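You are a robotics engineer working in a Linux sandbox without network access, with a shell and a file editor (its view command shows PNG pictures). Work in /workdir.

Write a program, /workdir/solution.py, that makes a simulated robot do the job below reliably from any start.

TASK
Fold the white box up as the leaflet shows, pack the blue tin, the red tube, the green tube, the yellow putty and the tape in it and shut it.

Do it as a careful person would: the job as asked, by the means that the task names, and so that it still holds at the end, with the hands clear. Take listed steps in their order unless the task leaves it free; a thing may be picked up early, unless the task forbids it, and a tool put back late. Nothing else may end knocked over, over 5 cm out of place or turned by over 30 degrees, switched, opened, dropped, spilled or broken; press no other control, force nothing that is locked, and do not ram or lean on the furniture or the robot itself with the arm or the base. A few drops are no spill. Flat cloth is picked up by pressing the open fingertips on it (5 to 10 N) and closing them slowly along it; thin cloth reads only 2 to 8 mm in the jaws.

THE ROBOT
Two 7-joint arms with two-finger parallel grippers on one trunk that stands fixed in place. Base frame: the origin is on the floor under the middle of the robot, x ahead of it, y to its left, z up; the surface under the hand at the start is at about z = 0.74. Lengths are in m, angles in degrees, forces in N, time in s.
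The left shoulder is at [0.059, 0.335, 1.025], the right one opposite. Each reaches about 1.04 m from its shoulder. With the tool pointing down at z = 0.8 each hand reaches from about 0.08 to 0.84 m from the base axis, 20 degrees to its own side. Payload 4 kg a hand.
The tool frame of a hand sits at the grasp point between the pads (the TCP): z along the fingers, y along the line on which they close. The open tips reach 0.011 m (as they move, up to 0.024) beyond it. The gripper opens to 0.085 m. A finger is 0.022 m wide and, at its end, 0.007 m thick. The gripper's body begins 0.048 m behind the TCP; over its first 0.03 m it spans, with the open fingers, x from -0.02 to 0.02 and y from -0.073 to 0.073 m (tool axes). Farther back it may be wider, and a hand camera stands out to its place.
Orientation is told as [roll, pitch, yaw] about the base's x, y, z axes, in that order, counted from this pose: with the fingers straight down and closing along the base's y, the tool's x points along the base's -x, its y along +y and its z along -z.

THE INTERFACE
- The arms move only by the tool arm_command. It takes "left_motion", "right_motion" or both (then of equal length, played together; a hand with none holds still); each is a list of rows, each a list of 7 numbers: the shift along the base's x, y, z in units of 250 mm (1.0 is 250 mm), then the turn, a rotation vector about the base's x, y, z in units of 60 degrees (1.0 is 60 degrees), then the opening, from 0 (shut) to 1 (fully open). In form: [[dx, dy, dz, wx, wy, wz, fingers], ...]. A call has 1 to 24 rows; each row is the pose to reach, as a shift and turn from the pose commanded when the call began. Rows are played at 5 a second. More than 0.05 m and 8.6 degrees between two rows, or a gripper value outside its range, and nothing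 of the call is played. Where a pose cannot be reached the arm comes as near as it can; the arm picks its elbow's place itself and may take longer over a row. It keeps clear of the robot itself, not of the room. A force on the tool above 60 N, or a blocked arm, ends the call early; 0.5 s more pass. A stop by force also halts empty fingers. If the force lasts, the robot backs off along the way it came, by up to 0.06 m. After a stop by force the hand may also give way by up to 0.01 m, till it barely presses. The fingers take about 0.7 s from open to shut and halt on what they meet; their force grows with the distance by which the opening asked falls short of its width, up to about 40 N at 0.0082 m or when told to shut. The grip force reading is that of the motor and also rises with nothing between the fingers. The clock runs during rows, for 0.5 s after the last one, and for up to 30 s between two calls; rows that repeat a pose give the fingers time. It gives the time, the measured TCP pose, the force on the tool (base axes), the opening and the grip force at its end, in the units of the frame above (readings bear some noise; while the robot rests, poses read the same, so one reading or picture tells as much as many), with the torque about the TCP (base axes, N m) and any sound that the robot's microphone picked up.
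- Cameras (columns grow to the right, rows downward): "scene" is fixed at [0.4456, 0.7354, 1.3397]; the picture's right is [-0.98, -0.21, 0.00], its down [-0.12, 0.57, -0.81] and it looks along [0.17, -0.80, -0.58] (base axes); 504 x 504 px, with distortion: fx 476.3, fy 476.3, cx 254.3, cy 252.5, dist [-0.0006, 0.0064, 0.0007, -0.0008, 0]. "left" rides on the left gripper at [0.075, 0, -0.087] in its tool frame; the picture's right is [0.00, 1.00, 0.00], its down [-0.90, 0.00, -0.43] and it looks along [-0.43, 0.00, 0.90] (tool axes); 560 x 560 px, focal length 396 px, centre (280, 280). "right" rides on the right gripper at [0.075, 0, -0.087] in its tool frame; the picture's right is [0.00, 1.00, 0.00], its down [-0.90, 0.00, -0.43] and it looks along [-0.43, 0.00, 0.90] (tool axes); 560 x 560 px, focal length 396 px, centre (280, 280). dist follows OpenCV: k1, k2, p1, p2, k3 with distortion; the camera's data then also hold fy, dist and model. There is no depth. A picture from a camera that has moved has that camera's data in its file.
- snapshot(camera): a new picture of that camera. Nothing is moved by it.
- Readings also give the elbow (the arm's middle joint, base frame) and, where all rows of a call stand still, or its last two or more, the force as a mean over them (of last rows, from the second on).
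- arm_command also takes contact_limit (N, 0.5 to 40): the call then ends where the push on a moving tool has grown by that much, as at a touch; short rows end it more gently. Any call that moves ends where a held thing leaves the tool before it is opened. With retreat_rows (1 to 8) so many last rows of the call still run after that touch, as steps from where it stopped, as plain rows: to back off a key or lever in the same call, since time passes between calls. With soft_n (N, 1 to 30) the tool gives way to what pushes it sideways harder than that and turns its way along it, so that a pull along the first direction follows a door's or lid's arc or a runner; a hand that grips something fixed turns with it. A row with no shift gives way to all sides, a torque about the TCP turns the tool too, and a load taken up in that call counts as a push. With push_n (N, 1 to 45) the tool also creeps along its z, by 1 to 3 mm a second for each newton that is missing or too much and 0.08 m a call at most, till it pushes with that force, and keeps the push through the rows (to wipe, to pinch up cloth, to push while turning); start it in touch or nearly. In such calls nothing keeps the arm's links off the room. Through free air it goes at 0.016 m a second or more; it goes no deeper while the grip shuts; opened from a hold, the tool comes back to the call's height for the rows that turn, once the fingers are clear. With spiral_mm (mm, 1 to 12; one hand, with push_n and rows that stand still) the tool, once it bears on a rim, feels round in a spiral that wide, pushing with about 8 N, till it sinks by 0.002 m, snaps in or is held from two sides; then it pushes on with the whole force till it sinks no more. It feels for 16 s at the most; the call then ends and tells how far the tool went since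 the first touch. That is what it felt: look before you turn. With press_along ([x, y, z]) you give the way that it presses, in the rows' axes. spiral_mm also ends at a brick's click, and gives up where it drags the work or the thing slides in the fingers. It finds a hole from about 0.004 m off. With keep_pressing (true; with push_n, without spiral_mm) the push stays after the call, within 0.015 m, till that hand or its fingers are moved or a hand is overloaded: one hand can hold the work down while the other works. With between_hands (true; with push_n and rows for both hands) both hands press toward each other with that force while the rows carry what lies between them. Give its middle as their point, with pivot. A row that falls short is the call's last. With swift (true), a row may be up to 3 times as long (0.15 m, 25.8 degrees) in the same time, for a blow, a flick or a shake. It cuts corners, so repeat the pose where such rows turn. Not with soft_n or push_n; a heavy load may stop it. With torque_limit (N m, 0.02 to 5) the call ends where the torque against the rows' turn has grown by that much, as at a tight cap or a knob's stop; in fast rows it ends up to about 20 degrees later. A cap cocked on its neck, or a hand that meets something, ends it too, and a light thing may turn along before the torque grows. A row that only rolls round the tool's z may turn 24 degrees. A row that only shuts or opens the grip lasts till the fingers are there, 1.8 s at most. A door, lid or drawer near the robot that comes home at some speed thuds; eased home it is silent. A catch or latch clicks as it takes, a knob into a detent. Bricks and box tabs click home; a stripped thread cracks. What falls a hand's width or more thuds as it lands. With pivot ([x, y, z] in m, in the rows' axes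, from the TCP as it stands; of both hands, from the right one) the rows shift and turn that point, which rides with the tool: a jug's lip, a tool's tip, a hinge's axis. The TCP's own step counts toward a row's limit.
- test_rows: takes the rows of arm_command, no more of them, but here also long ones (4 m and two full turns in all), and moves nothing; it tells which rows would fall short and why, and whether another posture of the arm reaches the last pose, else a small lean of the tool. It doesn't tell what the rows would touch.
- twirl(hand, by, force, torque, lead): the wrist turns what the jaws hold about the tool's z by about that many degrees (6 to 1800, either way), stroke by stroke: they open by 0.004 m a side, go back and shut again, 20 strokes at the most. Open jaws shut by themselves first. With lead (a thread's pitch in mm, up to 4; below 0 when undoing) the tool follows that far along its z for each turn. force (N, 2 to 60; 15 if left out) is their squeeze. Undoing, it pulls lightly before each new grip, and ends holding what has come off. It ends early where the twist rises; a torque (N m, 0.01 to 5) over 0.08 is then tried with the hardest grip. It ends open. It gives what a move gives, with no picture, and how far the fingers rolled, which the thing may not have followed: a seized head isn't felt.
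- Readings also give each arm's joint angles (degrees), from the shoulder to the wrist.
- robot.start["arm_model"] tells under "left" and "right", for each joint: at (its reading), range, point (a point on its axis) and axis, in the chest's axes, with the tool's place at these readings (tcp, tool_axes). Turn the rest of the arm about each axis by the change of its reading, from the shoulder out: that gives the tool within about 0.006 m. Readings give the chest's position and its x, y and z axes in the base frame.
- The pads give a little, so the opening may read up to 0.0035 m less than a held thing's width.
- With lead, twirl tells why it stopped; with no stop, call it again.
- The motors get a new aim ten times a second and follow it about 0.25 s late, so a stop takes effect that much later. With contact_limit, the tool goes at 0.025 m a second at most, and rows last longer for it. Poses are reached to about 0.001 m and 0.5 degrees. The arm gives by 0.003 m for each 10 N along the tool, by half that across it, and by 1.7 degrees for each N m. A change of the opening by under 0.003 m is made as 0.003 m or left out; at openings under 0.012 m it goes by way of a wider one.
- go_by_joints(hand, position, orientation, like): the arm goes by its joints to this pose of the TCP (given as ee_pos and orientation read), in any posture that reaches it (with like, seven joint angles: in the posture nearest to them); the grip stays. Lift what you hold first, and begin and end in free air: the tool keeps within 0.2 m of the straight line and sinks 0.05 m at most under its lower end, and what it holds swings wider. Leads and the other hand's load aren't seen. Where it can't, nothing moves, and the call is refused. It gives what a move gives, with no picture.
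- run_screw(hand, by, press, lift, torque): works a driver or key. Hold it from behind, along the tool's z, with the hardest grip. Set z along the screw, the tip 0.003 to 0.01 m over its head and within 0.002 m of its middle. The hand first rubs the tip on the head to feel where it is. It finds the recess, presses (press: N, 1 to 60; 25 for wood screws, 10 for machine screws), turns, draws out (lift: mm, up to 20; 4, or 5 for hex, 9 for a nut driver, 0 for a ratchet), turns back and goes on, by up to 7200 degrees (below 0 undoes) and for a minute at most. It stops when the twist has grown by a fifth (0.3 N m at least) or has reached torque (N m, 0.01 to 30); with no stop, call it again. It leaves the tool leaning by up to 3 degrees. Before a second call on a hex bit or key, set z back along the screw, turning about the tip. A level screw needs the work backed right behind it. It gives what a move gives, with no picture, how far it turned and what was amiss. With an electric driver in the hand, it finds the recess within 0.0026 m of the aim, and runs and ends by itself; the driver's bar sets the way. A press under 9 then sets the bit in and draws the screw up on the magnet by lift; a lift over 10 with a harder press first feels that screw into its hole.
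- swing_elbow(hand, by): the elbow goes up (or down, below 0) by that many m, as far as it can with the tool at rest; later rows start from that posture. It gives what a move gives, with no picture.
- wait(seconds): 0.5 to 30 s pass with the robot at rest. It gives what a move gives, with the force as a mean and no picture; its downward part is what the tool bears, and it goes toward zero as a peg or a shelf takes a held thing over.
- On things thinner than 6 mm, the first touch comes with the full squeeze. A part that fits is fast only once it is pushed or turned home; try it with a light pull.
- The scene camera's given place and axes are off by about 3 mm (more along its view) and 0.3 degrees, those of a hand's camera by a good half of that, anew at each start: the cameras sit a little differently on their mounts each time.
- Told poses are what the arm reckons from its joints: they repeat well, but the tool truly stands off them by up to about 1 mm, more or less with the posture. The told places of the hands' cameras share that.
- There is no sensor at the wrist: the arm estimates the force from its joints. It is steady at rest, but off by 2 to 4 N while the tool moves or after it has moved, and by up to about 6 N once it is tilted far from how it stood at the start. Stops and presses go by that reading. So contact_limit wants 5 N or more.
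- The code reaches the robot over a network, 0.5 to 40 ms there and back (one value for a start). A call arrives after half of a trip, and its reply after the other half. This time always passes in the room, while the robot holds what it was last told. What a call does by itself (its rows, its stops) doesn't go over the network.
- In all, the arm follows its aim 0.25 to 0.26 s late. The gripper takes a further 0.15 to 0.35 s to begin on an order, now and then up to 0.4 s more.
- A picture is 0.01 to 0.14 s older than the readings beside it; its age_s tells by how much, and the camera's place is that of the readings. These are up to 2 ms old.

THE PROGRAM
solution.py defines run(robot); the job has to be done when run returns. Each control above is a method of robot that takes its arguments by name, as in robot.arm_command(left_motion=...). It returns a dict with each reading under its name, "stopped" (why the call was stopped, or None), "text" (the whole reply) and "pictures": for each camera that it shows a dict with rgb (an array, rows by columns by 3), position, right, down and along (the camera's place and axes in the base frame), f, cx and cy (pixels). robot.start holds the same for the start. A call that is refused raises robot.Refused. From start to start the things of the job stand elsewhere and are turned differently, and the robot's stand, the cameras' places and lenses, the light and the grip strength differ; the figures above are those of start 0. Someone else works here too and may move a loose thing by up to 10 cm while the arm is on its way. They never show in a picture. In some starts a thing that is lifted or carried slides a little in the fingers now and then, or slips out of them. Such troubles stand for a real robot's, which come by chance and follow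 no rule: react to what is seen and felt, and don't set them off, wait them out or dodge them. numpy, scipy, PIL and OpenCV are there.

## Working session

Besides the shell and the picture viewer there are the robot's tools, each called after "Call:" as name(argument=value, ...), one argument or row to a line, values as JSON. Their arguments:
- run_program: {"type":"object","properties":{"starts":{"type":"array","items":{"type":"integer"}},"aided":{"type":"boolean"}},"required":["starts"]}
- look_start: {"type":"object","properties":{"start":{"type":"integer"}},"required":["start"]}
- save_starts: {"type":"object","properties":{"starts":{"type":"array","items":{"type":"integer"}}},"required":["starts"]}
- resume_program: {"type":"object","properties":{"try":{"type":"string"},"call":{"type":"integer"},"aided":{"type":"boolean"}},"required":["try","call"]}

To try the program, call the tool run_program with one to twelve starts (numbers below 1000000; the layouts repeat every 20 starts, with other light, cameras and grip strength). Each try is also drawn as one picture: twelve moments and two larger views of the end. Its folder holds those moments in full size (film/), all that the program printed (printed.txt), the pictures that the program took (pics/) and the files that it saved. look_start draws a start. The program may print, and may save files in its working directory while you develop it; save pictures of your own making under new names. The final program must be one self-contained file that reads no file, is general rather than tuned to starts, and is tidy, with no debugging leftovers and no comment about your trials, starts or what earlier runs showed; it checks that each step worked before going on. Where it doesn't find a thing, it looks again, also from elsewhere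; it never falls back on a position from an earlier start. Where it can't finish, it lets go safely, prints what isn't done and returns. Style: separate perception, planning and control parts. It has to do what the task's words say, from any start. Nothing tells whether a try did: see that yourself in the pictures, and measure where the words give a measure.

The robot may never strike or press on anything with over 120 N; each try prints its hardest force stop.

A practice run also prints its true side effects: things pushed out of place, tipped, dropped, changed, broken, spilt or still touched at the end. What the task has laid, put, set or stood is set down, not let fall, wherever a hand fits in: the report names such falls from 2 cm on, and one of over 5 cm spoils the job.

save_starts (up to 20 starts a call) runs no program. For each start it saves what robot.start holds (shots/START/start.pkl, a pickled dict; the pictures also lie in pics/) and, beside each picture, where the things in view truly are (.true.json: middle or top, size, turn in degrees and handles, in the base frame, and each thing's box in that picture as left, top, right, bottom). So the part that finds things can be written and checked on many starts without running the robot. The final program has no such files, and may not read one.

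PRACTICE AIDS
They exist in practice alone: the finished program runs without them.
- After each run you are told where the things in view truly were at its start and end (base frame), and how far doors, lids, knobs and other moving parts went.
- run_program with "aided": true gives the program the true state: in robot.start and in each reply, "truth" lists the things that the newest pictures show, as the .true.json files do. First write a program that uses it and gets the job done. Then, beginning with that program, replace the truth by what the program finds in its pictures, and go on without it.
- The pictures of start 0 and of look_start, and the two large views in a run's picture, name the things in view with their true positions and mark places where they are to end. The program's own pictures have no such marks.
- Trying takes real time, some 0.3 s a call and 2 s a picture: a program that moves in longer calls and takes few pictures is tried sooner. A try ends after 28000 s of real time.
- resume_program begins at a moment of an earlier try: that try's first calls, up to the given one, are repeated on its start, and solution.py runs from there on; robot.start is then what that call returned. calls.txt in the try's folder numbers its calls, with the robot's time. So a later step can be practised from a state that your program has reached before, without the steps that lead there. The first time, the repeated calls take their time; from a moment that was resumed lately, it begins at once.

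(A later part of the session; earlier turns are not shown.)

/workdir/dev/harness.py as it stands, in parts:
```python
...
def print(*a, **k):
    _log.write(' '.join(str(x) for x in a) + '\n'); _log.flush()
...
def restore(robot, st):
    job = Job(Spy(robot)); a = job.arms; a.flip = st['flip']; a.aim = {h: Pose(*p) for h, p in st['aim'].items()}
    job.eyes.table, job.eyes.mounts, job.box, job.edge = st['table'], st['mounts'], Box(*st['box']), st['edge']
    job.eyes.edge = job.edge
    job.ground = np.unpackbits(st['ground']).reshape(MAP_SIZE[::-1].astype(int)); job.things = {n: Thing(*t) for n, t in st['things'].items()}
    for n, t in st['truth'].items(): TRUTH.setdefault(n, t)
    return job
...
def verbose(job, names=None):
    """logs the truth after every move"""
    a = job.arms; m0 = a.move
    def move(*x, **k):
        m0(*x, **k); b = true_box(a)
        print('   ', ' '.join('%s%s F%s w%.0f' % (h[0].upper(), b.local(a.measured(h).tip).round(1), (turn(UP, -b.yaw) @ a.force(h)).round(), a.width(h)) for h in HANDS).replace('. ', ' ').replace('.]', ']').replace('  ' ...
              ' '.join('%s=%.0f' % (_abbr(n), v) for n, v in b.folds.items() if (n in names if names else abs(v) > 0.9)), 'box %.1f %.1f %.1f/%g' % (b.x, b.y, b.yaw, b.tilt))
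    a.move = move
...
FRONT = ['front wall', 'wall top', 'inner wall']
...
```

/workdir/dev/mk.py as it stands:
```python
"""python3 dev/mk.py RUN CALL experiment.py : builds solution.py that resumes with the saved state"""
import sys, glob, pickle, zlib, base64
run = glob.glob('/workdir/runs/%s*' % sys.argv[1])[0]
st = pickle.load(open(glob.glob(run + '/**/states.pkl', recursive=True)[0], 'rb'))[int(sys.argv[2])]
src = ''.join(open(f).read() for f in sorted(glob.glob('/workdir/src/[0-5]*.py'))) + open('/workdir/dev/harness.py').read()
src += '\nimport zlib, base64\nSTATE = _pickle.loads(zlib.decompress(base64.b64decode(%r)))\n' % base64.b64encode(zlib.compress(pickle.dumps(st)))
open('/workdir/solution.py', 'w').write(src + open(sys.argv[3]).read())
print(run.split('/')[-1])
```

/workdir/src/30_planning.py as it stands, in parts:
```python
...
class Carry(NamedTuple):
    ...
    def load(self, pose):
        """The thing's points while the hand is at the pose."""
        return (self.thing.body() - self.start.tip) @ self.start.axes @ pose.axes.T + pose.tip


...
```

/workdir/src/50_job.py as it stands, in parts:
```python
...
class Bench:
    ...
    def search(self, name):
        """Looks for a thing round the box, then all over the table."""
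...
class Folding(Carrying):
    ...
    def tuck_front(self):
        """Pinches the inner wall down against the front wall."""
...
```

```bash
cd /workdir; tail -32 runs/064_start182/log.txt | cut -c1-330; python3 dev/sum2.py 064 | cut -c1-520
```

```text
  look true 98 30 180.0/0 err [-0.3 -0.1  0.1] FS=24 FW=22 t=189
== loosen_flap call 116
  look true 100 30 179.4/0 err [-0.5 -0.3  0.2] FLAP~16 t=235
== loosen_inner_wall call 141
   ~~ descent l [ -93. -146.    4.] 2.1 from far front ear
  look true 92 25 179.7/0 err [-0.6 -0.6  0.2]  t=257
  look true 94 24 180.5/0 err [-0.2 -0.1  0.2] INNER~16 t=302
== fold_sides call 184
   ~~ descent r [-141.   55.    4.] 4.7 from far side
  look true 96 23 181.4/0 err [ 0.1 -0.4 -0. ] NS=86 NFE=-6 NBE=-6 FS=86 FFE=-9 FBE=-9 t=428
== fold_ears call 225
  look true 96 23 181.3/0 err [ 0.  -0.5  0.2] NS=81 NFE=85 NBE=83 FS=82 FFE=84 FBE=82 t=555
== roll_front call 276
   !! stopped in row 5 (right hand): the held thing left the tool; the commanded pose is now the measured one
  look true 97 24 181.4/0 err [-0.9  0.7  0.4] FRONT=49 TOP=24 INNER=67 t=603
== tuck_front call 306
   ~~ descent r [ 53. -69.  38.] 0.1 from inner wall
  SHORT {'FRONT': 50, 'TOP': 46, 'INNER': 67, 'FS': 83, 'NFE': 83, 'FFE': 83}
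  look true 99 26 182.1/0 err [-2.2  0.2  0.6] FRONT~52 TOP=42 INNER=71 NS=86 NFE=85 FS=87 FFE=85 t=676
== tuck_front call 354
   !! stopped in row 6 (right hand): the held thing left the tool; the commanded pose is now the measured one
   ~~ descent r [ 56. -69.  38.] 0.4 from inner wall
  SHORT {'FRONT': 50, 'TOP': 46, 'INNER': 67, 'FS': 83, 'NFE': 83, 'FFE': 83}
  look true 101 28 182.6/0 err [-2.5  0.3  0.7] FRONT~52 TOP=42 INNER=71 NS=86 NFE=85 FS=87 FFE=85 t=748
== tuck_front call 403
   ~~ descent r [ 56. -69.  38.] 0.3 from near front ear
   !! stopped in row 2 (right hand): the held thing left the tool; the commanded pose is now the measured one
   !! stopped in row 3 (right hand): the held thing left the tool; the commanded pose is now the measured one
  SHORT {'FRONT': 50, 'TOP': 46, 'INNER': 67, 'FS': 83, 'NFE': 83, 'FFE': 83}
  look true 103 30 183.3/0 err [-2.   0.2  0.6] FRONT~52 TOP=43 INNER=71 NS=86 NFE=85 FS=87 FFE=85 t=822
Stopped: not folded far enough: front wall, wall top, inner wall.  Not done: tuck the front wall in, make room for the tray, move the tray, fold the back wall, fold the wings and the flap, pack the blue tin, pack the red tube, pack the green tube, pack the yellow putty, pack the tape, see that all is packed, shut the lid
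== end call 454 real 472 cpu 35
#### 064_start181
 SHORT {'FLAP': 48}
[blue 469] c bL DROP@483 (113,85,180.3) BACK~27(32) {u-30 v-138 z9 y20 t180 ~0} c bL c
[red 520] c rL DROP@534 . BACK~27(32) {u19 v-13 z28 y6 t10 e[-1 -1 4] ~0} c rL c
[green 572] c gR DROP@588 . BACK~25(32) {u-91 v85 z14 y4 t28 e[1 -1 8] ~20} gR[99, 0]PARK c c gR c
[yellow 645] c yR DROP@660 <SHORT {'BACK': 20}> . BACK~23 {u-65 v47 z24 y-87 t90 e[1 -2 4] ~84} <RAKE L [-67 49 48] > [-42 25] call 683> <SHORT {'BACK': 20}> . BACK~23 {u-41 v24 z24 y-92 t90 e[-1 -0 4] ~89 p15} yL[99, 42]PARK c c yL c z11 err -3.9 -2.1 -3
[tape 780] c tR[-6, 4]PARK c c tR DROP@811 <SHORT {'BACK': 20}> . BACK~22 {u-56 v-15 z11 y-29 t0 ~0} <RAKE L [-55 -13 18] > [-45 -30] call 834> <SHORT {'BACK': 20}> . BACK~22 {u-44 v-29 z11 y-27 t0 e[-1 -1 5] ~0} <RAKE L [-43 -29 25] > [-57 -15] call 858> <SHORT {'BACK': 26}> . BACK~22 {u-55 v-15 z11 y-30 t0 ~0} {u-55 v-15 z11 y-30 t0 ~0} tLg3 <MISHAP the fingers did not get past the tape call 899> <SHORT {'BACK': 20}> . BACK~22 {u-55 v-15 z11 y-29 t0 ~0} {u-55 v-15 z11 y-29 t0 ~0} tLg5PARK c c tL c
[check_packing 962] .
[shut_lid 980] . BACK=87 LID=92 FLAP=88 <The box is folded, packed and shut.>
[end 1008]
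#### 064_start182
 SHORT {'FRONT': 50, 'TOP': 46, 'INNER': 67, 'FS': 83, 'NFE': 83, 'FFE': 83}
 SHORT {'FRONT': 50, 'TOP': 46, 'INNER': 67, 'FS': 83, 'NFE': 83, 'FFE': 83}
 SHORT {'FRONT': 50, 'TOP': 46, 'INNER': 67, 'FS': 83, 'NFE': 83, 'FFE': 83}
#### 064_start183
[blue 477] c bL DROP@491 (110,83,180.9) BACK~32 {u-9 v-44 z27 y5 t90 ~88} bL[99, 42]PARK c c bL c
[red 541] c rL DROP@554 . BACK~32 {u19 v-15 z28 y-19 t10 ~0} c rL c
[green 591] c gR DROP@611 . BACK~32 {u21 v61 z10 y-5 t10 ~0} c gLg3 c
[yellow 649] {u-244 v279 z8 y161 t0 ~0} yR[-2, -7]PARK <!! stopped in row 5 (right hand): the held thing left the tool> <MISHAP stopped in row 5 (right hand): the held thing left the tool; the commanded pose is now the call 674 [-196 285 33]> <SHORT {'BACK': 20}> . BACK~26(20) {u-216 v282 z8 y174 t0 ~0} c yR <!! stopped in row 9 (right hand): the held thing left the tool> DROP@711 <SHORT {'BACK': 20}> . BACK~26(20) {u-150 v115 z8 y178 t0 ~0 p6} c yR {u-49 v39 z11 y179 t0 ~0}
[tape 773] c tR DROP@790 <SHORT {'BACK': 20}> . BACK~25(20) {u-28 v-4 z22 y-77 t147 e[1 -0 -13] ~0} <RAKE L [-29 -4 18] > [-46 -14] call 813> <SHORT {'BACK': 20}> . BACK~25(20) {u-26 v-9 z22 y-71 t150 e[-1 2 -13] ~0 p15} <RAKE L [-25 -11 18] > [-44 -16] call 877> <SHORT {'BACK': 20}> . BACK~25(20) {u-25 v-11 z22 y-72 t150 ~27} tL[99, 0]PARK c c tL c
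[check_packing 930] .
[blue 948] <RAKE L [21 -39 18] > [36 -25] call 948> <SHORT {'BACK': 20}> . BACK~25(20) {u34 v-24 z11 y1 t0 ~0} .
[shut_lid 991] (111,88,181.5) BACK=87 LID=91 FLAP=88 <The box is folded, packed and shut.>
[end 1019]
#### 064_start184
[blue 490] c bL[-3, 6]PARK c c bL DROP@519 (114,82,179.3) BACK~32 {u-41 v-34 z11 y179 t0 ~0} <RAKE L [-41 -35 18] > [-32 -17] call 542> . BACK~32 {u-31 v-18 z11 y175 t0 ~0} c bLg5PARK c c z9 err 0.5 2.8 -0 bL c z11 err 0.9 3.0 0
[red 596] c rL DROP@611 . BACK~32 {u-2 v37 z10 y5 t10 ~0} c z10 err -2.7 0.3 -1 rL c
[green 649] c gR DROP@665 <SHORT {'BACK': 27}> . BACK~29 {u-92 v86 z14 y2 t36 e[1 -1 5] ~15} gR[99, 0]PARK c c gR c
[yellow 716] {u-302 v75 z8 y-5 t0 ~0} yL[-18, 2]PARK c c yL DROP@757 <SHORT {'BACK': 27}> . BACK~28 {u-50 v40 z11 y1 t0 e[0 -0 5] ~0} <RAKE L [-51 40 25] > [-45 21] call 780> <SHORT {'BACK': 27}> . BACK~28 {u-46 v24 z11 y1 t0 e[0 0 -3] ~0} c yL {u-52 v42 z11 y-1 t0 ~0}
[tape 829] c tR DROP@847 <SHORT {'BACK': 27}> . BACK~28 {u-67 v-45 z24 y90 t90 e[1 2 7] ~89 p10} <RAKE L [-68 -47 51] > [-38 -29] call 894> <SHORT {'BACK': 27}> . BACK~29 {u-67 v-46 z24 y90 t90 e[1 1 6] ~89 p17} <RAKE L [-67 -47 50] > [-38 -28] call 967> <SHORT {'BACK': 27}> . BACK~29 {u-41 v-42 z20 y123 t154 e[0 1 7] ~26 p10} <RAKE L [-42 -43 43] > [-37 -23] call 1016> <SHORT {'BACK': 27}> . BACK~29 {u-39 v-41 z11 y120 t180 e[0 0 8] ~0} <RAKE L [-39 -42 28] > [-35 -22] call 1041> <SHORT {'BACK': 27}> . BACK~29 {u-
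[check_packing 1080] .
[shut_lid 1098] (115,85,178.5) BACK=88 LID=92 FLAP=88 <The box is folded, packed and shut.>
[end 1126]
#### 064_start186
[blue 450] c bL DROP@465 (110,84,180.4) BACK~30 {u18 v-32 z11 y-1 t0 ~0} c bL c
[red 502] c rL DROP@516 . BACK~30 {u21 v17 z10 y3 t10 ~0} <RAKE L [5 17 19] > [-9 31] call 539> . BACK~30 {u9 v24 z10 y6 t10 ~0} c rLg5 c
[green 578] c gR DROP@595 . BACK~30 {u-45 v61 z30 y-1 t38 e[-1 0 5] ~29} <RAKE L [-57 61 57] > [-33 36] call 618> . BACK~30 {u-34 v61 z10 y6 t10 ~0} <RAKE L [-48 54 19] > [-43 35] call 642> . BACK~30 {u-29 v45 z10 y6 t10 ~0} <RAKE L [-45 43 19] > [-26 48] call 666> . BACK~30 {u-14 v50 z10 y7 t10 ~0} <RAKE L [-30 48 19] > [-47 38] call 691> . BACK~30 {u-25 v49 z10 y6 t10 ~0} <RAKE L [-42 47 19] > [-22 47] call 715> . BACK~30 {u-8 v52 z10 y4 t10 ~0} <RAKE L [-23 51 19] > [-41 41] call 740> . BACK~30 {u-17 v48 z10 y1 
[yellow 828] c yR DROP@845 . BACK~30 {u-107 v54 z8 y-178 t0 ~0} <RAKE L [-107 54 17] > [-127 55] call 868> . BACK~30 {u-125 v55 z8 y-178 t0 ~0} c yL c z11 err -3.3 -1.3 -2
[tape 907] c tR DROP@925 . BACK~29 {u-55 v-13 z11 y-177 t0 ~0} <RAKE L [-56 -13 18] > [-46 -30] call 948> . BACK~29 {u-46 v-30 z11 y180 t0 e[0 -0 6] ~0} <RAKE L [-47 -30 26] > [-57 -13] call 972> . BACK~29 {u-55 v-13 z11 y177 t0 ~0} <RAKE L [-56 -14 18] > [-45 -31] call 996> . BACK~29 {u-46 v-30 z11 y179 t0 e[-0 0 5] ~0} <RAKE L [-46 -31 25] > [-56 -13] call 1020> . BACK~29 {u-55 v-13 z11 y176 t0 ~0} <RAKE L [-55 -13 18] > [-45 -30] call 1044> . BACK~29 {u-45 v-30 z11 y178 t0 e[0 -0 6] ~0} <RAKE L [-46 -30 26] > [-
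[check_packing 1164] .
[shut_lid 1181] . BACK=87 LID=92 FLAP=87 <The box is folded, packed and shut.>
[end 1209]
#### 064_start187
[blue 511] c bL DROP@526 (110,83,180.7) BACK~30 {u12 v-42 z11 y-180 t0 ~0} c bL c
[red 563] c rL DROP@576 . BACK~30 {u19 v-30 z28 y-16 t10 e[-0 -0 3] ~0} c rL c
[green 613] c gR DROP@630 . BACK~30 {u-47 v61 z31 y3 t39 ~29} <RAKE L [-58 60 55] > [-34 35] call 653> . BACK~30 {u-35 v52 z10 y14 t10 ~0} <RAKE L [-50 49 19] > [-31 43] call 677> . BACK~30 {u-18 v44 z10 y17 t10 ~0} <RAKE L [-32 39 19] > [-52 34] call 701> . BACK~30 {u-34 v39 z10 y20 t10 ~0} c z10 err -2.9 -1.6 1 gLg8 c
[yellow 740] c yR DROP@757 . BACK~30 {u-69 v46 z24 y-84 t90 e[4 -1 1] ~78} <RAKE L [-73 47 46] > [-48 22] call 780> (87,99,185.2) BACK~30 {u-70 v46 z24 y-91 t90 e[4 -1 2] ~79}
[shift_tray 804] <~~ descent l [-40 -74 24] 0.5 from inner wall> (109,85,179.8) TOP=82(90) yL[99, 42]PARK <MISHAP the fingers did not get past the yellow putty call 824> . TOP=82(90) BACK~30 {u-68 v45 z24 y-90 t90 ~84} <RAKE L [-70 46 45] > [-45 21] call 847> (91,99,182.5) TOP=82(90) BACK~30 {u-67 v42 z24 y-91 t90 e[3 -1 1] ~80}
[shift_tray 871] <~~ descent l [-42 -73 24] 0.2 from wall top> (108,85,180.1) TOP=80(90) INNER=99(90) yL[99, 42]PARK <MISHAP the fingers did not get past the yellow putty call 891> . TOP=80(90) INNER=99(90) BACK~30 {u-66 v43 z24 y-90 t90 ~86} <RAKE L [-68 44 45] > [-43 19] call 914> . TOP=80(90) INNER=99(90) BACK~30 {u-44 v21 z24 y-91 t90 e[0 0 4] ~89 p15} yL[99, 42]PARK c c yL c
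[tape 1008] c tR[-7, 0]PARK c c tR DROP@1041 . TOP=80(90) INNER=99(90) BACK~30 {u-108 v25 z9 y-49 t0 ~0} c tL c
[check_packing 1078] (110,87,180.6) TOP=80(90) INNER=99(90)
[shut_lid 1096] . TOP=80(90) INNER=99(90) BACK=87 LID=92 FLAP=88 <The box is folded, packed and shut.>
[end 1124]
#### 064_start189
[blue 486] c bL DROP@500 (130,81,180.1) BACK~32 {u-31 v-115 z9 y10 t0 ~0} c bL c
[red 537] c rL DROP@552 . BACK~32 {u27 v-94 z8 y-8 t10 ~0} <RAKE L [11 -92 19] > [11 -127] call 575> . BACK~32 {u27 v-103 z8 y-6 t10 ~0} <RAKE L [12 -100 19] > [12 -120] call 599> . BACK~32 {u25 v-105 z8 y-8 t10 ~0} <RAKE L [10 -103 19] > [-0 -120] call 623> . BACK~32 {u20 v-111 z8 y-8 t10 ~0} <RAKE L [4 -108 19] > [-13 -118] call 647> . BACK~32 {u10 v-110 z8 y-13 t10 ~0} <RAKE L [-6 -106 19] > [-20 -120] call 671> . BACK~32 {u-3 v-118 z8 y-15 t10 ~0} c rLg3 c
[green 709] c gR DROP@726 . BACK~31 {u-109 v38 z8 y-79 t10 ~0} <RAKE L [-112 53 19] > [-132 53] call 749> . BACK~31 {u-114 v41 z8 y-82 t10 ~0} <RAKE L [-116 56 19] > [-136 56] call 773> . BACK~31 {u-121 v43 z8 y-83 t10 ~0} c gLg5 c
[yellow 811] c yR DROP@827 . BACK~31 {u-63 v50 z24 y-92 t90 e[1 -0 3] ~85} <RAKE L [-64 51 46] > [-47 20] call 850> . BACK~31 {u-47 v24 z24 y-91 t90 ~88} yL[99, 42]PARK c c yL c z11 err -3.0 -1.4 -3
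[tape 902] c tR DROP@918 . BACK~31 {u-69 v-0 z24 y90 t90 ~88} tL[99, 42]PARK c c tL c
[check_packing 969] .
[shut_lid 987] (131,84,181.4) BACK=87 LID=92 FLAP=88 <The box is folded, packed and shut.>
[end 1015]
#### 064_start191
[blue 457] c bL DROP@471 (109,81,181.3) BACK~31 <TROUBLE in pack : the blue tin is not to be seen call 536> . BACK~31
[blue 546] <RAKE L [16 -90 18] > [15 -140] call 546> . BACK~31 <TROUBLE in pack : the blue tin is not to be seen call 614> . BACK~31
[blue 624] <TROUBLE in pack : the blue tin is not to be seen call 682> . BACK~31 <GAVE UP blue u23 v-156 z25 y-23 t90 call 692>
[red 692] c rL DROP@706 . BACK~31 {u3 v-2 z10 y5 t10 ~0} c rL c
[green 744] c gR DROP@763 <SHORT {'BACK': 26}> . BACK~28 {u-92 v83 z14 y10 t36 e[1 -0 3] ~15} gR[99, 0]PARK c c gR c
[yellow 816] c yR DROP@831 <SHORT {'BACK': 26}> . BACK~28 {u-146 v36 z8 y-172 t180 ~0 p6} c yL c
[tape 879] c tR DROP@895 <SHORT {'BACK': 26}> . BACK~28 {u-126 v18 z9 y-173 t180 ~0} c tL c
[check_packing 932] .
[blue 950] <TROUBLE in pack : the blue tin is not to be seen call 1006> <SHORT {'BACK': 26}> . BACK~28
[check_packing 1016] .
[blue 1033] <TROUBLE in pack : the blue tin is not to be seen call 1089> <SHORT {'BACK': 26}> . BACK~28
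[check_packing 1099] .
[blue 1116] <TROUBLE in pack : the blue tin is not to be seen call 1172> <SHORT {'BACK': 26}> . BACK~28 <Stopped: the blue tin is not to be seen Not done: see that all is packed, shut the lid>
[end 1183]
#### 064_start192
[blue 458] c bL <!! stopped in row 11 (left hand): the held thing left the tool> DROP@473 (110,83,180.7) BACK~32 {u-94 v-133 z9 y-166 t0 ~0} c bL c
[red 510] c rL DROP@523 . BACK~32 {u28 v-93 z8 y3 t170 ~0} <RAKE L [12 -93 19] > [12 -113] call 546> . BACK~32 {u27 v-99 z8 y-1 t170 ~0} <RAKE L [11 -99 19] > [11 -119] call 570> . BACK~32 {u28 v-101 z8 y-3 t170 ~0} <RAKE L [12 -101 19] > [6 -120] call 594> . BACK~32 {u24 v-104 z8 y-7 t170 ~0} <RAKE L [7 -102 19] > [2 -121] call 618> . BACK~32 {u22 v-105 z8 y-10 t170 ~0} <RAKE L [6 -103 19] > [1 -122] call 642> . BACK~32 {u20 v-110 z8 y-12 t170 ~0} <RAKE L [4 -107 19] > [-10 -121] call 666> . BACK~32 {u7 v-120 z8 y
[green 704] c gR DROP@721 . BACK~32 {u-27 v64 z10 y3 t10 ~0} <RAKE L [-41 56 19] > [-36 36] call 744> . BACK~32 {u-27 v64 z10 y2 t10 ~0} <RAKE L [-41 56 19] > [-36 37] call 768> . BACK~32 {u-26 v65 z10 y2 t10 ~0} <RAKE L [-40 57 19] > [-35 37] call 792> . BACK~32 {u-26 v66 z10 y3 t10 ~0} <RAKE L [-42 57 19] > [-43 37] call 816> . BACK~32 {u-26 v66 z10 y3 t10 ~0} <RAKE L [-40 57 19] > [-35 38] call 840> . BACK~32 {u-27 v66 z10 y3 t10 ~0} <RAKE L [-41 57 19] > [-36 38] call 864> . BACK~32 {u-27 v66 z10 y3 t10 ~0} <RA
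[yellow 960] c yR <!! stopped in row 21 (right hand): the held thing left the tool> DROP@976 . BACK~31 {u-152 v164 z8 y32 t0 ~0 p6} <RAKE R [-156 164 17] > [-176 164] call 1011> . BACK~31 {u-169 v165 z8 y32 t0 ~0} c yR {u-50 v40 z11 y-4 t0 ~0}
[tape 1063] c tR[-6, 4]PARK <MISHAP the tape is not in the jaws call 1073> . BACK~31 {u-240 v214 z9 y-118 t0 ~0 p6} c tR[-6, 4]PARK c c tR DROP@1134 . BACK~31 {u-68 v-1 z24 y89 t90 ~89} tL[99, 42]PARK c c tL c
[check_packing 1184] .
[green 1202] <RAKE L [-43 58 19] > [-43 38] call 1202> . BACK~31 {u-27 v66 z10 y2 t10 ~0} <RAKE L [-44 57 19] > [-44 37] call 1226> . BACK~31 {u-28 v65 z10 y2 t10 ~0} <RAKE L [-43 56 19] > [-37 37] call 1250> . BACK~31 {u-28 v66 z10 y2 t10 ~0} <RAKE L [-43 57 19] > [-43 37] call 1274> <SHORT {'BACK': 26}> . BACK~27 {u-27 v65 z10 y0 t10 ~0} .
[shut_lid 1316] . BACK=88 LID=92 FLAP=88 <The box is folded, packed and shut.>
[end 1344]
#### 064_start194
[blue 505] c bL DROP@519 (111,85,179.8) BACK~32 {u22 v-39 z11 y177 t0 ~0} c bL c
[red 556] c rL DROP@569 . BACK~32 {u-28 v-94 z8 y-9 t10 ~0} <RAKE L [-42 -92 19] > [-42 -127] call 592> . BACK~32 {u-28 v-109 z8 y-9 t10 ~0} <RAKE L [-42 -107 19] > [-60 -118] call 616> . BACK~32 {u-44 v-116 z8 y-10 t10 ~0} c rLg3 c
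[green 654] c gR DROP@671 . BACK~32 {u4 v65 z10 y-5 t10 ~0} c z10 err -2.6 1.6 1 gLg8 c
[yellow 709] c yR <!! stopped in row 18 (right hand): the held thing left the tool> DROP@726 <SHORT {'BACK': 20}> . BACK~22 {u-149 v310 z8 y6 t0 ~0 p10} c yR c
[tape 788] c tR DROP@803 <SHORT {'BACK': 20}> . BACK~22 {u-55 v-16 z11 y32 t0 ~0} <RAKE L [-54 -16 18] > [-44 -33] call 826> <SHORT {'BACK': 20}> . BACK~22 {u-44 v-33 z11 y33 t0 ~0} <RAKE L [-43 -33 18] > [-57 -20] call 850> <SHORT {'BACK': 20}> . BACK~22 {u-57 v-21 z11 y34 t0 ~0} {u-57 v-21 z11 y34 t0 ~0} tLg5 c
[check_packing 900] .
[shut_lid 918] (113,90,180.0) BACK=88 LID=92 FLAP=88 <The box is folded, packed and shut.>
[end 946]
#### 064_start195
[blue 517] c bL DROP@531 (110,84,180.2) BACK~32 {u-74 v-131 z9 y-175 t180 ~0} c bL c
[red 568] c rL DROP@583 . BACK~32 {u33 v45 z10 y-33 t170 ~0} <RAKE L [20 54 19] > [3 44] call 606> . BACK~32 {u20 v42 z10 y-35 t170 ~0} c rLg5 c
[green 644] c gR DROP@661 . BACK~32 {u22 v63 z10 y-6 t4 ~0} c gLg8 c
[yellow 699] c yR DROP@716 <SHORT {'BACK': 20}> . BACK~22 {u-100 v49 z22 y92 t90 ~89} yL[99, 42]PARK c c yL c z11 err -2.7 -0.2 -0
[tape 767] c tR DROP@783 <SHORT {'BACK': 20}> (67,97,189.9) e[-4.8 1.1 0.7] BACK~22 {u-111 v27 z9 y-122 t0 ~0}
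[shift_tray 806] <~~ descent l [-37 -75 24] 0.5 from inner wall> (113,85,180.0) c tL c
[check_packing 836] (114,88,182.5)
[shut_lid 854] (113,92,182.7) BACK=87 LID=92 FLAP=88 <The box is folded, packed and shut.>
[end 882]
#### 064_start197
[blue 439] c bL DROP@453 (110,80,180.3) BACK~31 <TROUBLE in pack : the blue tin is not to be seen call 518> . BACK~31
[blue 528] <RAKE L [-67 -94 18] > [-67 -144] call 528> . BACK~31 <TROUBLE in pack : the blue tin is not to be seen call 596> . BACK~31
[blue 606] <TROUBLE in pack : the blue tin is not to be seen call 664> . BACK~31 <GAVE UP blue u-80 v-153 z25 y8 t90 call 674>
[red 674] c rL DROP@688 . BACK~31 {u-5 v-26 z10 y-12 t10 ~0} c rL c
[green 725] c gR DROP@742 (109,71,180.1) BACK~31 {u-35 v54 z10 y9 t10 ~0} <RAKE L [-50 52 19] > [-44 33] call 765> . BACK~31 {u-35 v54 z10 y9 t10 ~0} <RAKE L [-50 51 19] > [-40 34] call 789> . BACK~31 {u-28 v45 z10 y8 t10 ~0} <RAKE L [-42 43 19] > [-9 52] call 813> . BACK~31 {u6 v52 z10 y9 t10 ~0} c z10 err -3.0 -0.2 1 gLg3 c
[yellow 853] c yR <!! stopped in row 5 (right hand): the held thing left the tool> DROP@871 . BACK~31 {u-150 v265 z8 y60 t0 ~0 p10} {u-150 v265 z8 y60 t0 ~0} yRPARK <MISHAP the yellow putty is not in the jaws call 938> . BACK~31 {u-71 v290 z8 y57 t0 ~0} <TROUBLE in pack : the yellow putty is not in the box call 961> . BACK~31
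[yellow 973] <TROUBLE in pack : the yellow putty is not in the box call 973> . BACK~31
[yellow 983] <TROUBLE in pack : the yellow putty is not in the box call 983> . BACK~31 <GAVE UP yellow u-71 v290 z8 y57 t0 call 993>
[tape 993] c tR[-6, -4]PARK c c tR DROP@1023 . BACK~31 {u-147 v14 z9 y-72 t180 ~0 p6} c tL {u-47 v-23 z11 y-41 t180 ~0}
[check_packing 1080] (109,74,180.7)
[blue 1097] c bL c
[yellow 1111] <TROUBLE in pack : the yellow putty is not in the box call 1111> . BACK~31
[check_packing 1123] .
[yellow 1140] <TROUBLE in pack : the yellow putty is not in the box call 1140> . BACK~31
[check_packing 1152] .
[yellow 1169] <TROUBLE in pack : the yellow putty is not in the box call 1169> . BACK~31 <Stopped: the yellow putty is not in the box Not done: see that all is packed, shut the lid>
[end 1182]
```

```bash
cd /workdir && sed -n 300,356p runs/064_start182/calls.txt | cut -c1-260; ls runs/064_start182/pics | tail -12; head -12 runs/064_start182/log.txt | cut -c1-300; grep -h -A6 "== tuck_front" runs/06[24]*/log.txt | grep -E "click|SHORT" | sort | uniq -c
```

```text
300 598.8 s arm_command
301 600.5 s arm_command
302 601.4 s swing_elbow
303 602.2 s swing_elbow
304 603.2 s wait
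305 603.3 s snapshot
306 603.3 s snapshot
307 607.3 s arm_command
308 608.4 s swing_elbow
309 609.3 s swing_elbow
310 610.0 s arm_command
311 611.3 s swing_elbow
312 613.1 s arm_command
313 614.6 s arm_command
314 618.7 s arm_command
315 620.9 s arm_command
316 622.4 s arm_command
317 624.5 s arm_command
318 626.2 s arm_command
319 628.3 s arm_command
320 629.8 s wait
321 631.8 s arm_command
322 633.5 s arm_command
323 634.6 s swing_elbow
324 635.7 s arm_command
325 636.9 s swing_elbow
326 638.6 s arm_command
327 639.6 s swing_elbow
328 641.0 s arm_command
329 644.4 s arm_command
330 645.8 s arm_command
331 647.6 s arm_command
332 648.6 s arm_command
333 649.9 s arm_command
334 651.8 s arm_command
335 652.7 s arm_command
336 654.1 s arm_command
337 655.9 s arm_command
338 656.9 s arm_command
339 658.2 s arm_command
340 660.1 s arm_command
341 662.7 s arm_command
342 663.7 s arm_command
343 664.5 s swing_elbow
344 666.1 s arm_command
345 666.9 s swing_elbow
346 668.7 s arm_command
347 670.2 s arm_command
348 671.5 s arm_command
349 672.9 s arm_command
350 673.7 s swing_elbow
351 674.6 s swing_elbow
352 675.6 s wait
353 675.6 s snapshot
354 675.7 s snapshot
355 679.8 s arm_command
356 680.9 s swing_elbow
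398_right.json
398_right.png
399_left.json
399_left.png
449_right.json
449_right.png
450_left.json
450_left.png
500_right.json
500_right.png
501_left.json
501_left.png
  survey flip -1.0 box [391.8  35.1 180.7] err [ 0.4 -0.5  0.1] edge 249.2
    b 469 -357 51 z9 err 0.8 -0.3 -0 | r 319 -320 -2 z8 err 0.8 1.0 -0 | g 426 308 -13 z8 err -0.9 0.6 -0 | y 531 310 -142 z8 err 0.0 1.0 -0 | t 615 345 -118 z9 err -0.1 1.2 0
== loosen_wing call 28
    close right red tube 319 -320 -2 z8 err -0.2 0.6 -0
    carry red tube right turn 180 lean [0. 0.] gap 12 to [ 319.2 -356.   360. ] call 36 park
    width 22.4
    close right red tube 320 -356 1 z8 err -0.2 0.5 -1
  look true 92 30 180.2/0 err [-0.1 -0.3  0.2]  t=99
  look true 92 30 180.2/0 err [ 0.  -0.1  0.2] NW=35 t=142
== loosen_far_side call 91
  look true 98 30 180.0/0 err [-0.3 -0.1  0.1] FS=24 FW=22 t=189
== loosen_flap call 116
     23    !! heard: click, click
      3   SHORT {'FRONT': 50, 'TOP': 46, 'INNER': 67, 'FS': 83, 'NFE': 83, 'FFE': 83}
```

View /workdir/runs/064_start182/film.png

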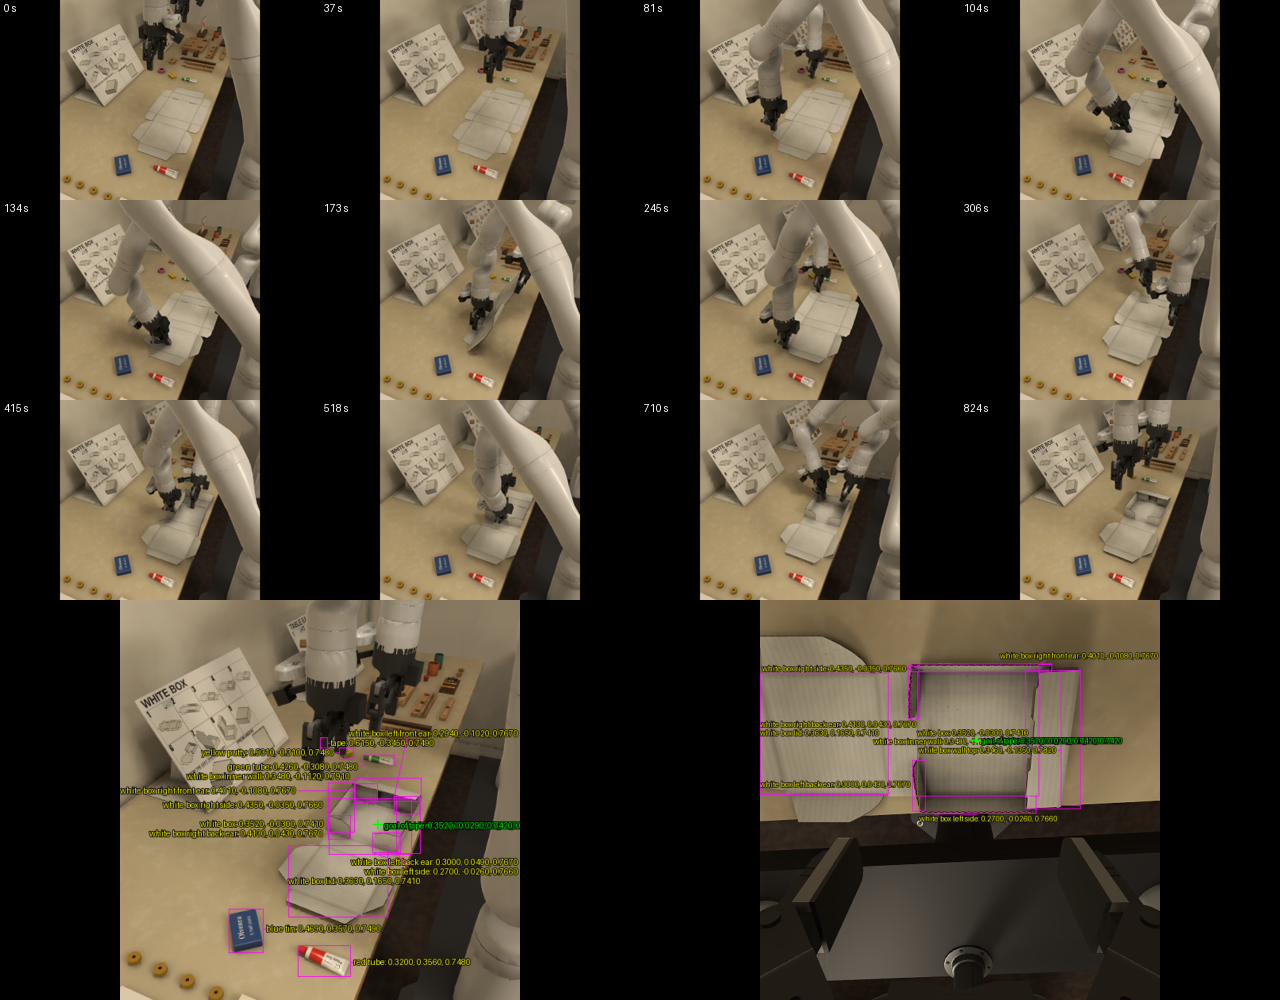

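```bash
cd /workdir && cat > dev/e3.py <<'E'
def run(robot):
    job = restore(robot, STATE)
    verbose(job, FRONT + ['near side', 'far side', 'near front ear', 'far front ear'])
    job.tuck_front()
E
python3 dev/mk.py 064_start182 306 dev/e3.py
```

```text
064_start182
```

Call:
resume_program(
  try="064_start182",
  call=306,
  aided=true,
)

```text
start 182: the program ran to its end; ended at 667 s after 41 calls; force stops 0; side effects: kit box roll is still touched; picture: runs/065_start182/film.png
truly, at the start (base frame, m): white box middle [0.392, -0.035, 0.741], turned -1.0 degrees; blue tin middle [0.469, 0.357, 0.749], turned -51.0 degrees; white box inside top [0.392, -0.034, 0.742], turned -1.0 degrees; red tube middle [0.319, 0.32, 0.748], turned 2.0 degrees; green tube middle [0.426, -0.308, 0.748], turned 13.0 degrees; yellow putty middle [0.531, -0.31, 0.748], turned 142.0 degrees; tape middle [0.615, -0.345, 0.749], turned 118.0 degrees; white box right lid wing middle [0.49, 0.163, 0.741], turned to 0.0 degrees (shut 90.0, open 0.0); white box lid middle [0.394, 0.16, 0.741], turned to 0.0 degrees (shut 90.0, open 0.0); white box back wall middle [0.393, 0.065, 0.741], turned to -0.0 degrees (shut 90.0, open 0.0); white box right back ear middle [0.498, 0.063, 0.741], turned to 0.0 degrees (shut 90.0, open 0.0); white box lid flap middle [0.395, 0.252, 0.741], turned to 0.0 degrees (shut 90.0, open 0.0); white box left lid wing middle [0.298, 0.165, 0.741], turned to 0.0 degrees (shut 90.0, open 0.0); white box right side middle [0.498, -0.036, 0.741], turned to -0.0 degrees (shut 90.0, open 0.0); white box left back ear middle [0.288, 0.066, 0.741], turned to 0.0 degrees (shut 90.0, open 0.0); white box inner wall middle [0.39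, -0.189, 0.741], turned to -0.0 degrees (shut 90.0, open 0.0)
truly, at the end (base frame, m): white box middle [0.347, -0.028, 0.741], turned -2.0 degrees; blue tin middle [0.469, 0.357, 0.749], turned -51.0 degrees; white box inside top [0.347, -0.026, 0.742], turned -2.0 degrees; red tube middle [0.32, 0.356, 0.748], turned -1.0 degrees; green tube middle [0.426, -0.308, 0.748], turned 13.0 degrees; white box right front ear middle [0.397, -0.105, 0.767], turned to 85.8 degrees (shut 90.0, open 0.0); white box inner wall middle [0.344, -0.106, 0.792], turned to 71.7 degrees (shut 90.0, open 0.0); white box front wall middle [0.343, -0.117, 0.762], turned to 56.3 degrees (shut 90.0, open 0.0); white box wall top middle [0.343, -0.13, 0.785], turned to 41.4 degrees (shut 90.0, open 0.0); white box right side middle [0.43, -0.031, 0.766], turned to 86.8 degrees (shut 90.0, open 0.0); white box lid middle [0.355, 0.168, 0.741], turned to -0.0 degrees (shut 90.0, open 0.0); white box left front ear middle [0.29, -0.101, 0.767], turned to 85.3 degrees (shut 90.0, open 0.0); white box back wall middle [0.351, 0.072, 0.741], turned to 0.0 degrees (shut 90.0, open 0.0); white box left back ear middle [0.294, 0.05, 0.767], turned to 83.1 degrees (shut 90.0, open 0.0); white box right back ear middle [0.406, 0.046, 0.767], turned to 82.3 degrees (shut 90.0, open 0.0); white box left lid wing middle [0.263, 0.175, 0.752], turned to 34.4 degrees (shut 90.0, open 0.0)
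truly, parts that move: white box right lid wing turns from 90 (shut) to 0 (open) degrees: 0 at the start, 0 to 52.6 on the way, 22.5 at the end; white box lid turns from 90 (shut) to 0 (open) degrees: 0 at the start, -0.9 to 2.7 on the way, -0 at the end; white box back wall turns from 90 (shut) to 0 (open) degrees: -0 at the start, -1.8 to 1.2 on the way, 0 at the end; white box right back ear turns from 90 (shut) to 0 (open) degrees: 0 at the start, -21.1 to 139.9 on the way, 82.3 at the end; white box lid flap turns from 90 (shut) to 0 (open) degrees: 0 at the start, 0 to 54.4 on the way, 15.5 at the end; white box left lid wing turns from 90 (shut) to 0 (open) degrees: 0 at the start, 0 to 63.6 on the way, 34.4 at the end; white box right side turns from 90 (shut) to 0 (open) degrees: -0 at the start, -0 to 144.8 on the way, 86.8 at the end; white box left back ear turns from 90 (shut) to 0 (open) degrees: 0 at the start, -17.2 to 141 on the way, 83.1 at the end
```

```bash
cd /workdir && cat runs/065_start182/log.txt | cut -c1-260
```

```text
== tuck_front call 0
    L[-40.8 -81.8 114.2] F[-1 2 1] w79 R[ 0.1 29.4 113.6] F[-1 1 0] w0 FRONT=49 TOP=24 INNER=67 NS=86 NFE=85 FS=87 FFE=85 box 345.7 23.9 181.2/0
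    L[-39.7 -82.4 114.2] F[-1 1 0] w79 R[ 0.2 29.9 74 ] F[ 0 0 -0] w0 FRONT=49 TOP=24 INNER=67 NS=86 NFE=85 FS=87 FFE=85 box 345.7 23.9 181.2/0
    L[-40 -82.5 114.1] F[-1 1 1] w79 R[ 0.6 29.4 7.7] F[-1 2 -0] w0 FRONT=49 TOP=24 INNER=67 NS=86 NFE=85 FS=87 FFE=85 box 345.7 23.8 181.2/0
    L[-39.4 -82 114.2] F[-1 1 0] w79 R[ 0.7 29.6 3.9] F[ 2 6 22] w0 FRONT=49 TOP=24 INNER=67 NS=86 NFE=85 FS=87 FFE=85 box 346.0 24.3 181.1/0
    L[-40.2 -38.4 51.7] F[-2 -2 -1] w79 R[ 0.6 29.6 3.9] F[ 2 5 22] w0 FRONT=89 TOP=24 INNER=67 NS=85 NFE=85 FS=86 FFE=90 box 345.9 24.4 181.1/0
    L[-38.7 -58.8 40 ] F[-3 -1 1] w41 R[ 0.6 29.4 3.9] F[ 2 6 22] w0 FRONT=88 TOP=26 INNER=73 NS=85 NFE=85 FS=86 FFE=89 box 346.0 24.4 181.1/0
    L[-37.7 -60.4 36.4] F[ 0 -1 3] w34 R[ 0.7 29.6 3.9] F[ 2 5 22] w0 FRONT=90 TOP=30 INNER=87 NS=85 NFE=85 FS=86 FFE=91 box 346.1 24.5 181.0/0
    L[-39.2 -62.9 32.1] F[-2 -0 2] w30 R[ 0.6 29.3 3.9] F[ 2 5 22] w0 FRONT=88 TOP=34 INNER=102 NS=85 NFE=85 FS=86 FFE=89 box 346.1 24.4 181.0/0
    L[-39.2 -68.6 25.4] F[-0 2 8] w18 R[ 0.7 29.3 3.9] F[ 2 6 23] w0 FRONT=90 TOP=44 INNER=116 NS=87 NFE=85 FS=87 FFE=90 box 346.2 24.3 180.9/0
    L[-39.3 -72.9 20.6] F[-1 2 4] w8 R[ 0.7 29.4 3.9] F[ 2 5 22] w0 FRONT=90 TOP=56 INNER=122 NS=88 NFE=85 FS=88 FFE=90 box 346.3 24.5 180.9/0
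    L[-39.4 -73.3 19.9] F[-1 1 4] w8 R[ 1.3 30.2 73.6] F[-0 2 0] w0 FRONT=90 TOP=57 INNER=122 NS=88 NFE=90 FS=88 FFE=90 box 346.4 24.7 181.0/0
    L[-39.3 -73.3 19.8] F[-1 1 4] w8 R[30.2 45.4 73.6] F[ 1 1 -1] w0 FRONT=90 TOP=57 INNER=122 NS=88 NFE=90 FS=88 FFE=90 box 346.4 24.7 181.0/0
    L[-39.3 -73.3 19.7] F[-1 0 3] w8 R[ 53.4 -19.8 74.2] F[1 1 0] w0 FRONT=90 TOP=57 INNER=121 NS=88 NFE=90 FS=88 FFE=90 box 346.4 24.7 181.0/0
    L[-39.2 -73.3 19.6] F[-1 0 2] w8 R[ 53.5 -69.8 74.2] F[ 0 1 -0] w0 FRONT=90 TOP=57 INNER=121 NS=88 NFE=90 FS=88 FFE=90 box 346.4 24.7 181.0/0
    L[-39.8 -71.2 21.6] F[-1 -0 -0] w13 R[ 53.1 -68.9 74.1] F[2 1 1] w0 FRONT=90 TOP=48 INNER=122 NS=88 NFE=90 FS=88 FFE=90 box 345.9 25.5 181.3/0
   ~~ descent r [ 54. -69.  38.] 0.4 from near front ear
    L[-39.4 -72.9 21.3] F[-1 -4 0] w13 R[ 53.1 -70.9 54.6] F[ 3 8 37] w0 FRONT=89 TOP=74 INNER=100 NS=88 NFE=90 FS=88 FFE=90 box 346.0 25.0 181.0/3
    L[-39.4 -72 20.6] F[-0 -2 4] w12 R[ 53.1 -69.3 54.4] F[ 3 10 37] w0 FRONT=89 TOP=74 INNER=100 NS=88 NFE=90 FS=88 FFE=90 box 346.0 25.0 181.0/1
    L[-39.4 -72.7 21.1] F[-0 -3 0] w14 R[ 53 -71.7 54.5] F[ 3 6 37] w0 FRONT=89 TOP=74 INNER=100 NS=88 NFE=90 FS=88 FFE=90 box 346.0 25.0 181.0/3
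    L[-39.4 -72.7 21.1] F[-0 -3 0] w14 R[ 53 -71.7 54.5] F[ 3 6 37] w0 FRONT=89 TOP=74 INNER=100 NS=88 NFE=90 FS=88 FFE=90 box 346.0 25.0 181.0/3
    L[-39.5 -72 20.6] F[-1 -1 3] w12 R[ 52.9 -69.5 54.2] F[ 3 10 40] w0 FRONT=89 TOP=74 INNER=100 NS=88 NFE=90 FS=88 FFE=90 box 346.0 25.0 181.0/1
    L[-39.5 -73.1 21 ] F[-1 -3 -0] w14 R[ 53.1 -72.3 54.8] F[ 3 7 39] w0 FRONT=89 TOP=74 INNER=100 NS=88 NFE=90 FS=88 FFE=90 box 346.0 25.0 181.0/4
    L[-39.5 -73.3 21 ] F[-1 -3 -0] w14 R[ 53.2 -72.5 54.7] F[ 4 7 41] w0 FRONT=89 TOP=74 INNER=100 NS=88 NFE=90 FS=88 FFE=90 box 346.0 25.0 181.0/4
    L[-39.5 -71.8 20.6] F[-2 2 4] w12 R[ 53 -69.8 54.3] F[ 4 10 42] w0 FRONT=89 TOP=74 INNER=100 NS=88 NFE=90 FS=88 FFE=90 box 346.0 25.0 181.0/1
    L[-39.1 -72.8 21 ] F[-1 -1 2] w14 R[ 53.1 -72.2 54.6] F[ 4 7 40] w0 FRONT=89 TOP=74 INNER=100 NS=88 NFE=90 FS=88 FFE=90 box 346.0 25.0 181.0/4
    L[-39.1 -73 21 ] F[-1 -2 2] w14 R[ 53.1 -72.5 54.6] F[ 5 7 42] w0 FRONT=89 TOP=74 INNER=100 NS=88 NFE=90 FS=88 FFE=90 box 346.0 25.0 181.0/4
    L[-39.4 -71.4 20.8] F[-1 1 5] w12 R[ 52.8 -69.6 54.4] F[ 4 10 43] w0 FRONT=89 TOP=74 INNER=100 NS=88 NFE=90 FS=88 FFE=90 box 346.0 25.0 181.0/1
    L[-40.5 -73.1 20.8] F[-1 -2 1] w14 R[ 51.8 -73.1 54.6] F[ 4 6 42] w0 FRONT=89 TOP=74 INNER=100 NS=88 NFE=90 FS=88 FFE=90 box 345.0 25.0 181.0/5
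   !! stopped in row 3 (right hand): the held thing left the tool; the commanded pose is now the measured one
    L[-40.5 -70.9 22.3] F[-0 1 1] w13 R[ 53.8 -68.3 74.7] F[ 0 -0 -1] w0 FRONT=89 TOP=68 INNER=103 NS=88 NFE=90 FS=88 FFE=90 box 345.9 25.9 181.3/0
    L[-40.5 -71 22.2] F[-0 1 1] w13 R[ 53.2 -17.9 75 ] F[-1 1 0] w0 FRONT=89 TOP=67 INNER=103 NS=88 NFE=90 FS=88 FFE=90 box 346.0 25.5 181.3/0
    L[-40.4 -70.9 22.3] F[-0 1 1] w13 R[ 1.4 161.9 75.1] F[ 1 1 -2] w0 FRONT=89 TOP=67 INNER=104 NS=88 NFE=90 FS=88 FFE=90 box 346.4 25.6 181.6/0
    L[-40.3 -69.1 22.3] F[-0 1 1] w71 R[ 0.7 162.9 74.8] F[ 1 0 -1] w0 FRONT=56 TOP=41 INNER=72 NS=88 NFE=85 FS=87 FFE=86 box 346.2 27.4 181.5/0
```

```bash
cd /workdir && python3 - <<'E'
import glob,re,pickle
for d in sorted(glob.glob('runs/05[6-9]*')+glob.glob('runs/06[0-4]*')):
    try: t=open(d+'/log.txt').read()
    except: continue
    m=re.search(r'== tuck_front call (\d+)\n(.*?)== (\w+) call (\d+)',t,re.S)
    if not m: continue
    try: J=pickle.load(open(d+'/jlog.pkl','rb'))
    except: continue
    J=[j for j in J if j[2]=='tuck_front']
    flip='flip -1' in t
    hand=6 if flip else 7
    low=[j for j in J if j[hand][2]<0.74+0.024+0.062 and j[hand][2]>0.74+0.024+0.04]
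    desc=re.search(r'descent r (.*)',m.group(2))
    look=re.findall(r'look true (.*?) err (\[.*?\])',t[:m.start()])[-1]
    print(d[5:],'M' if flip else ' ','low calls',len(low),[round((j[hand][2]-0.74)*1000-22.5,1) for j in low][:7],'click' in m.group(2),desc and desc.group(1),look)
E
```

```text
Traceback (most recent call last):
  File "<stdin>", line 14, in <module>
IndexError: list index out of range
```

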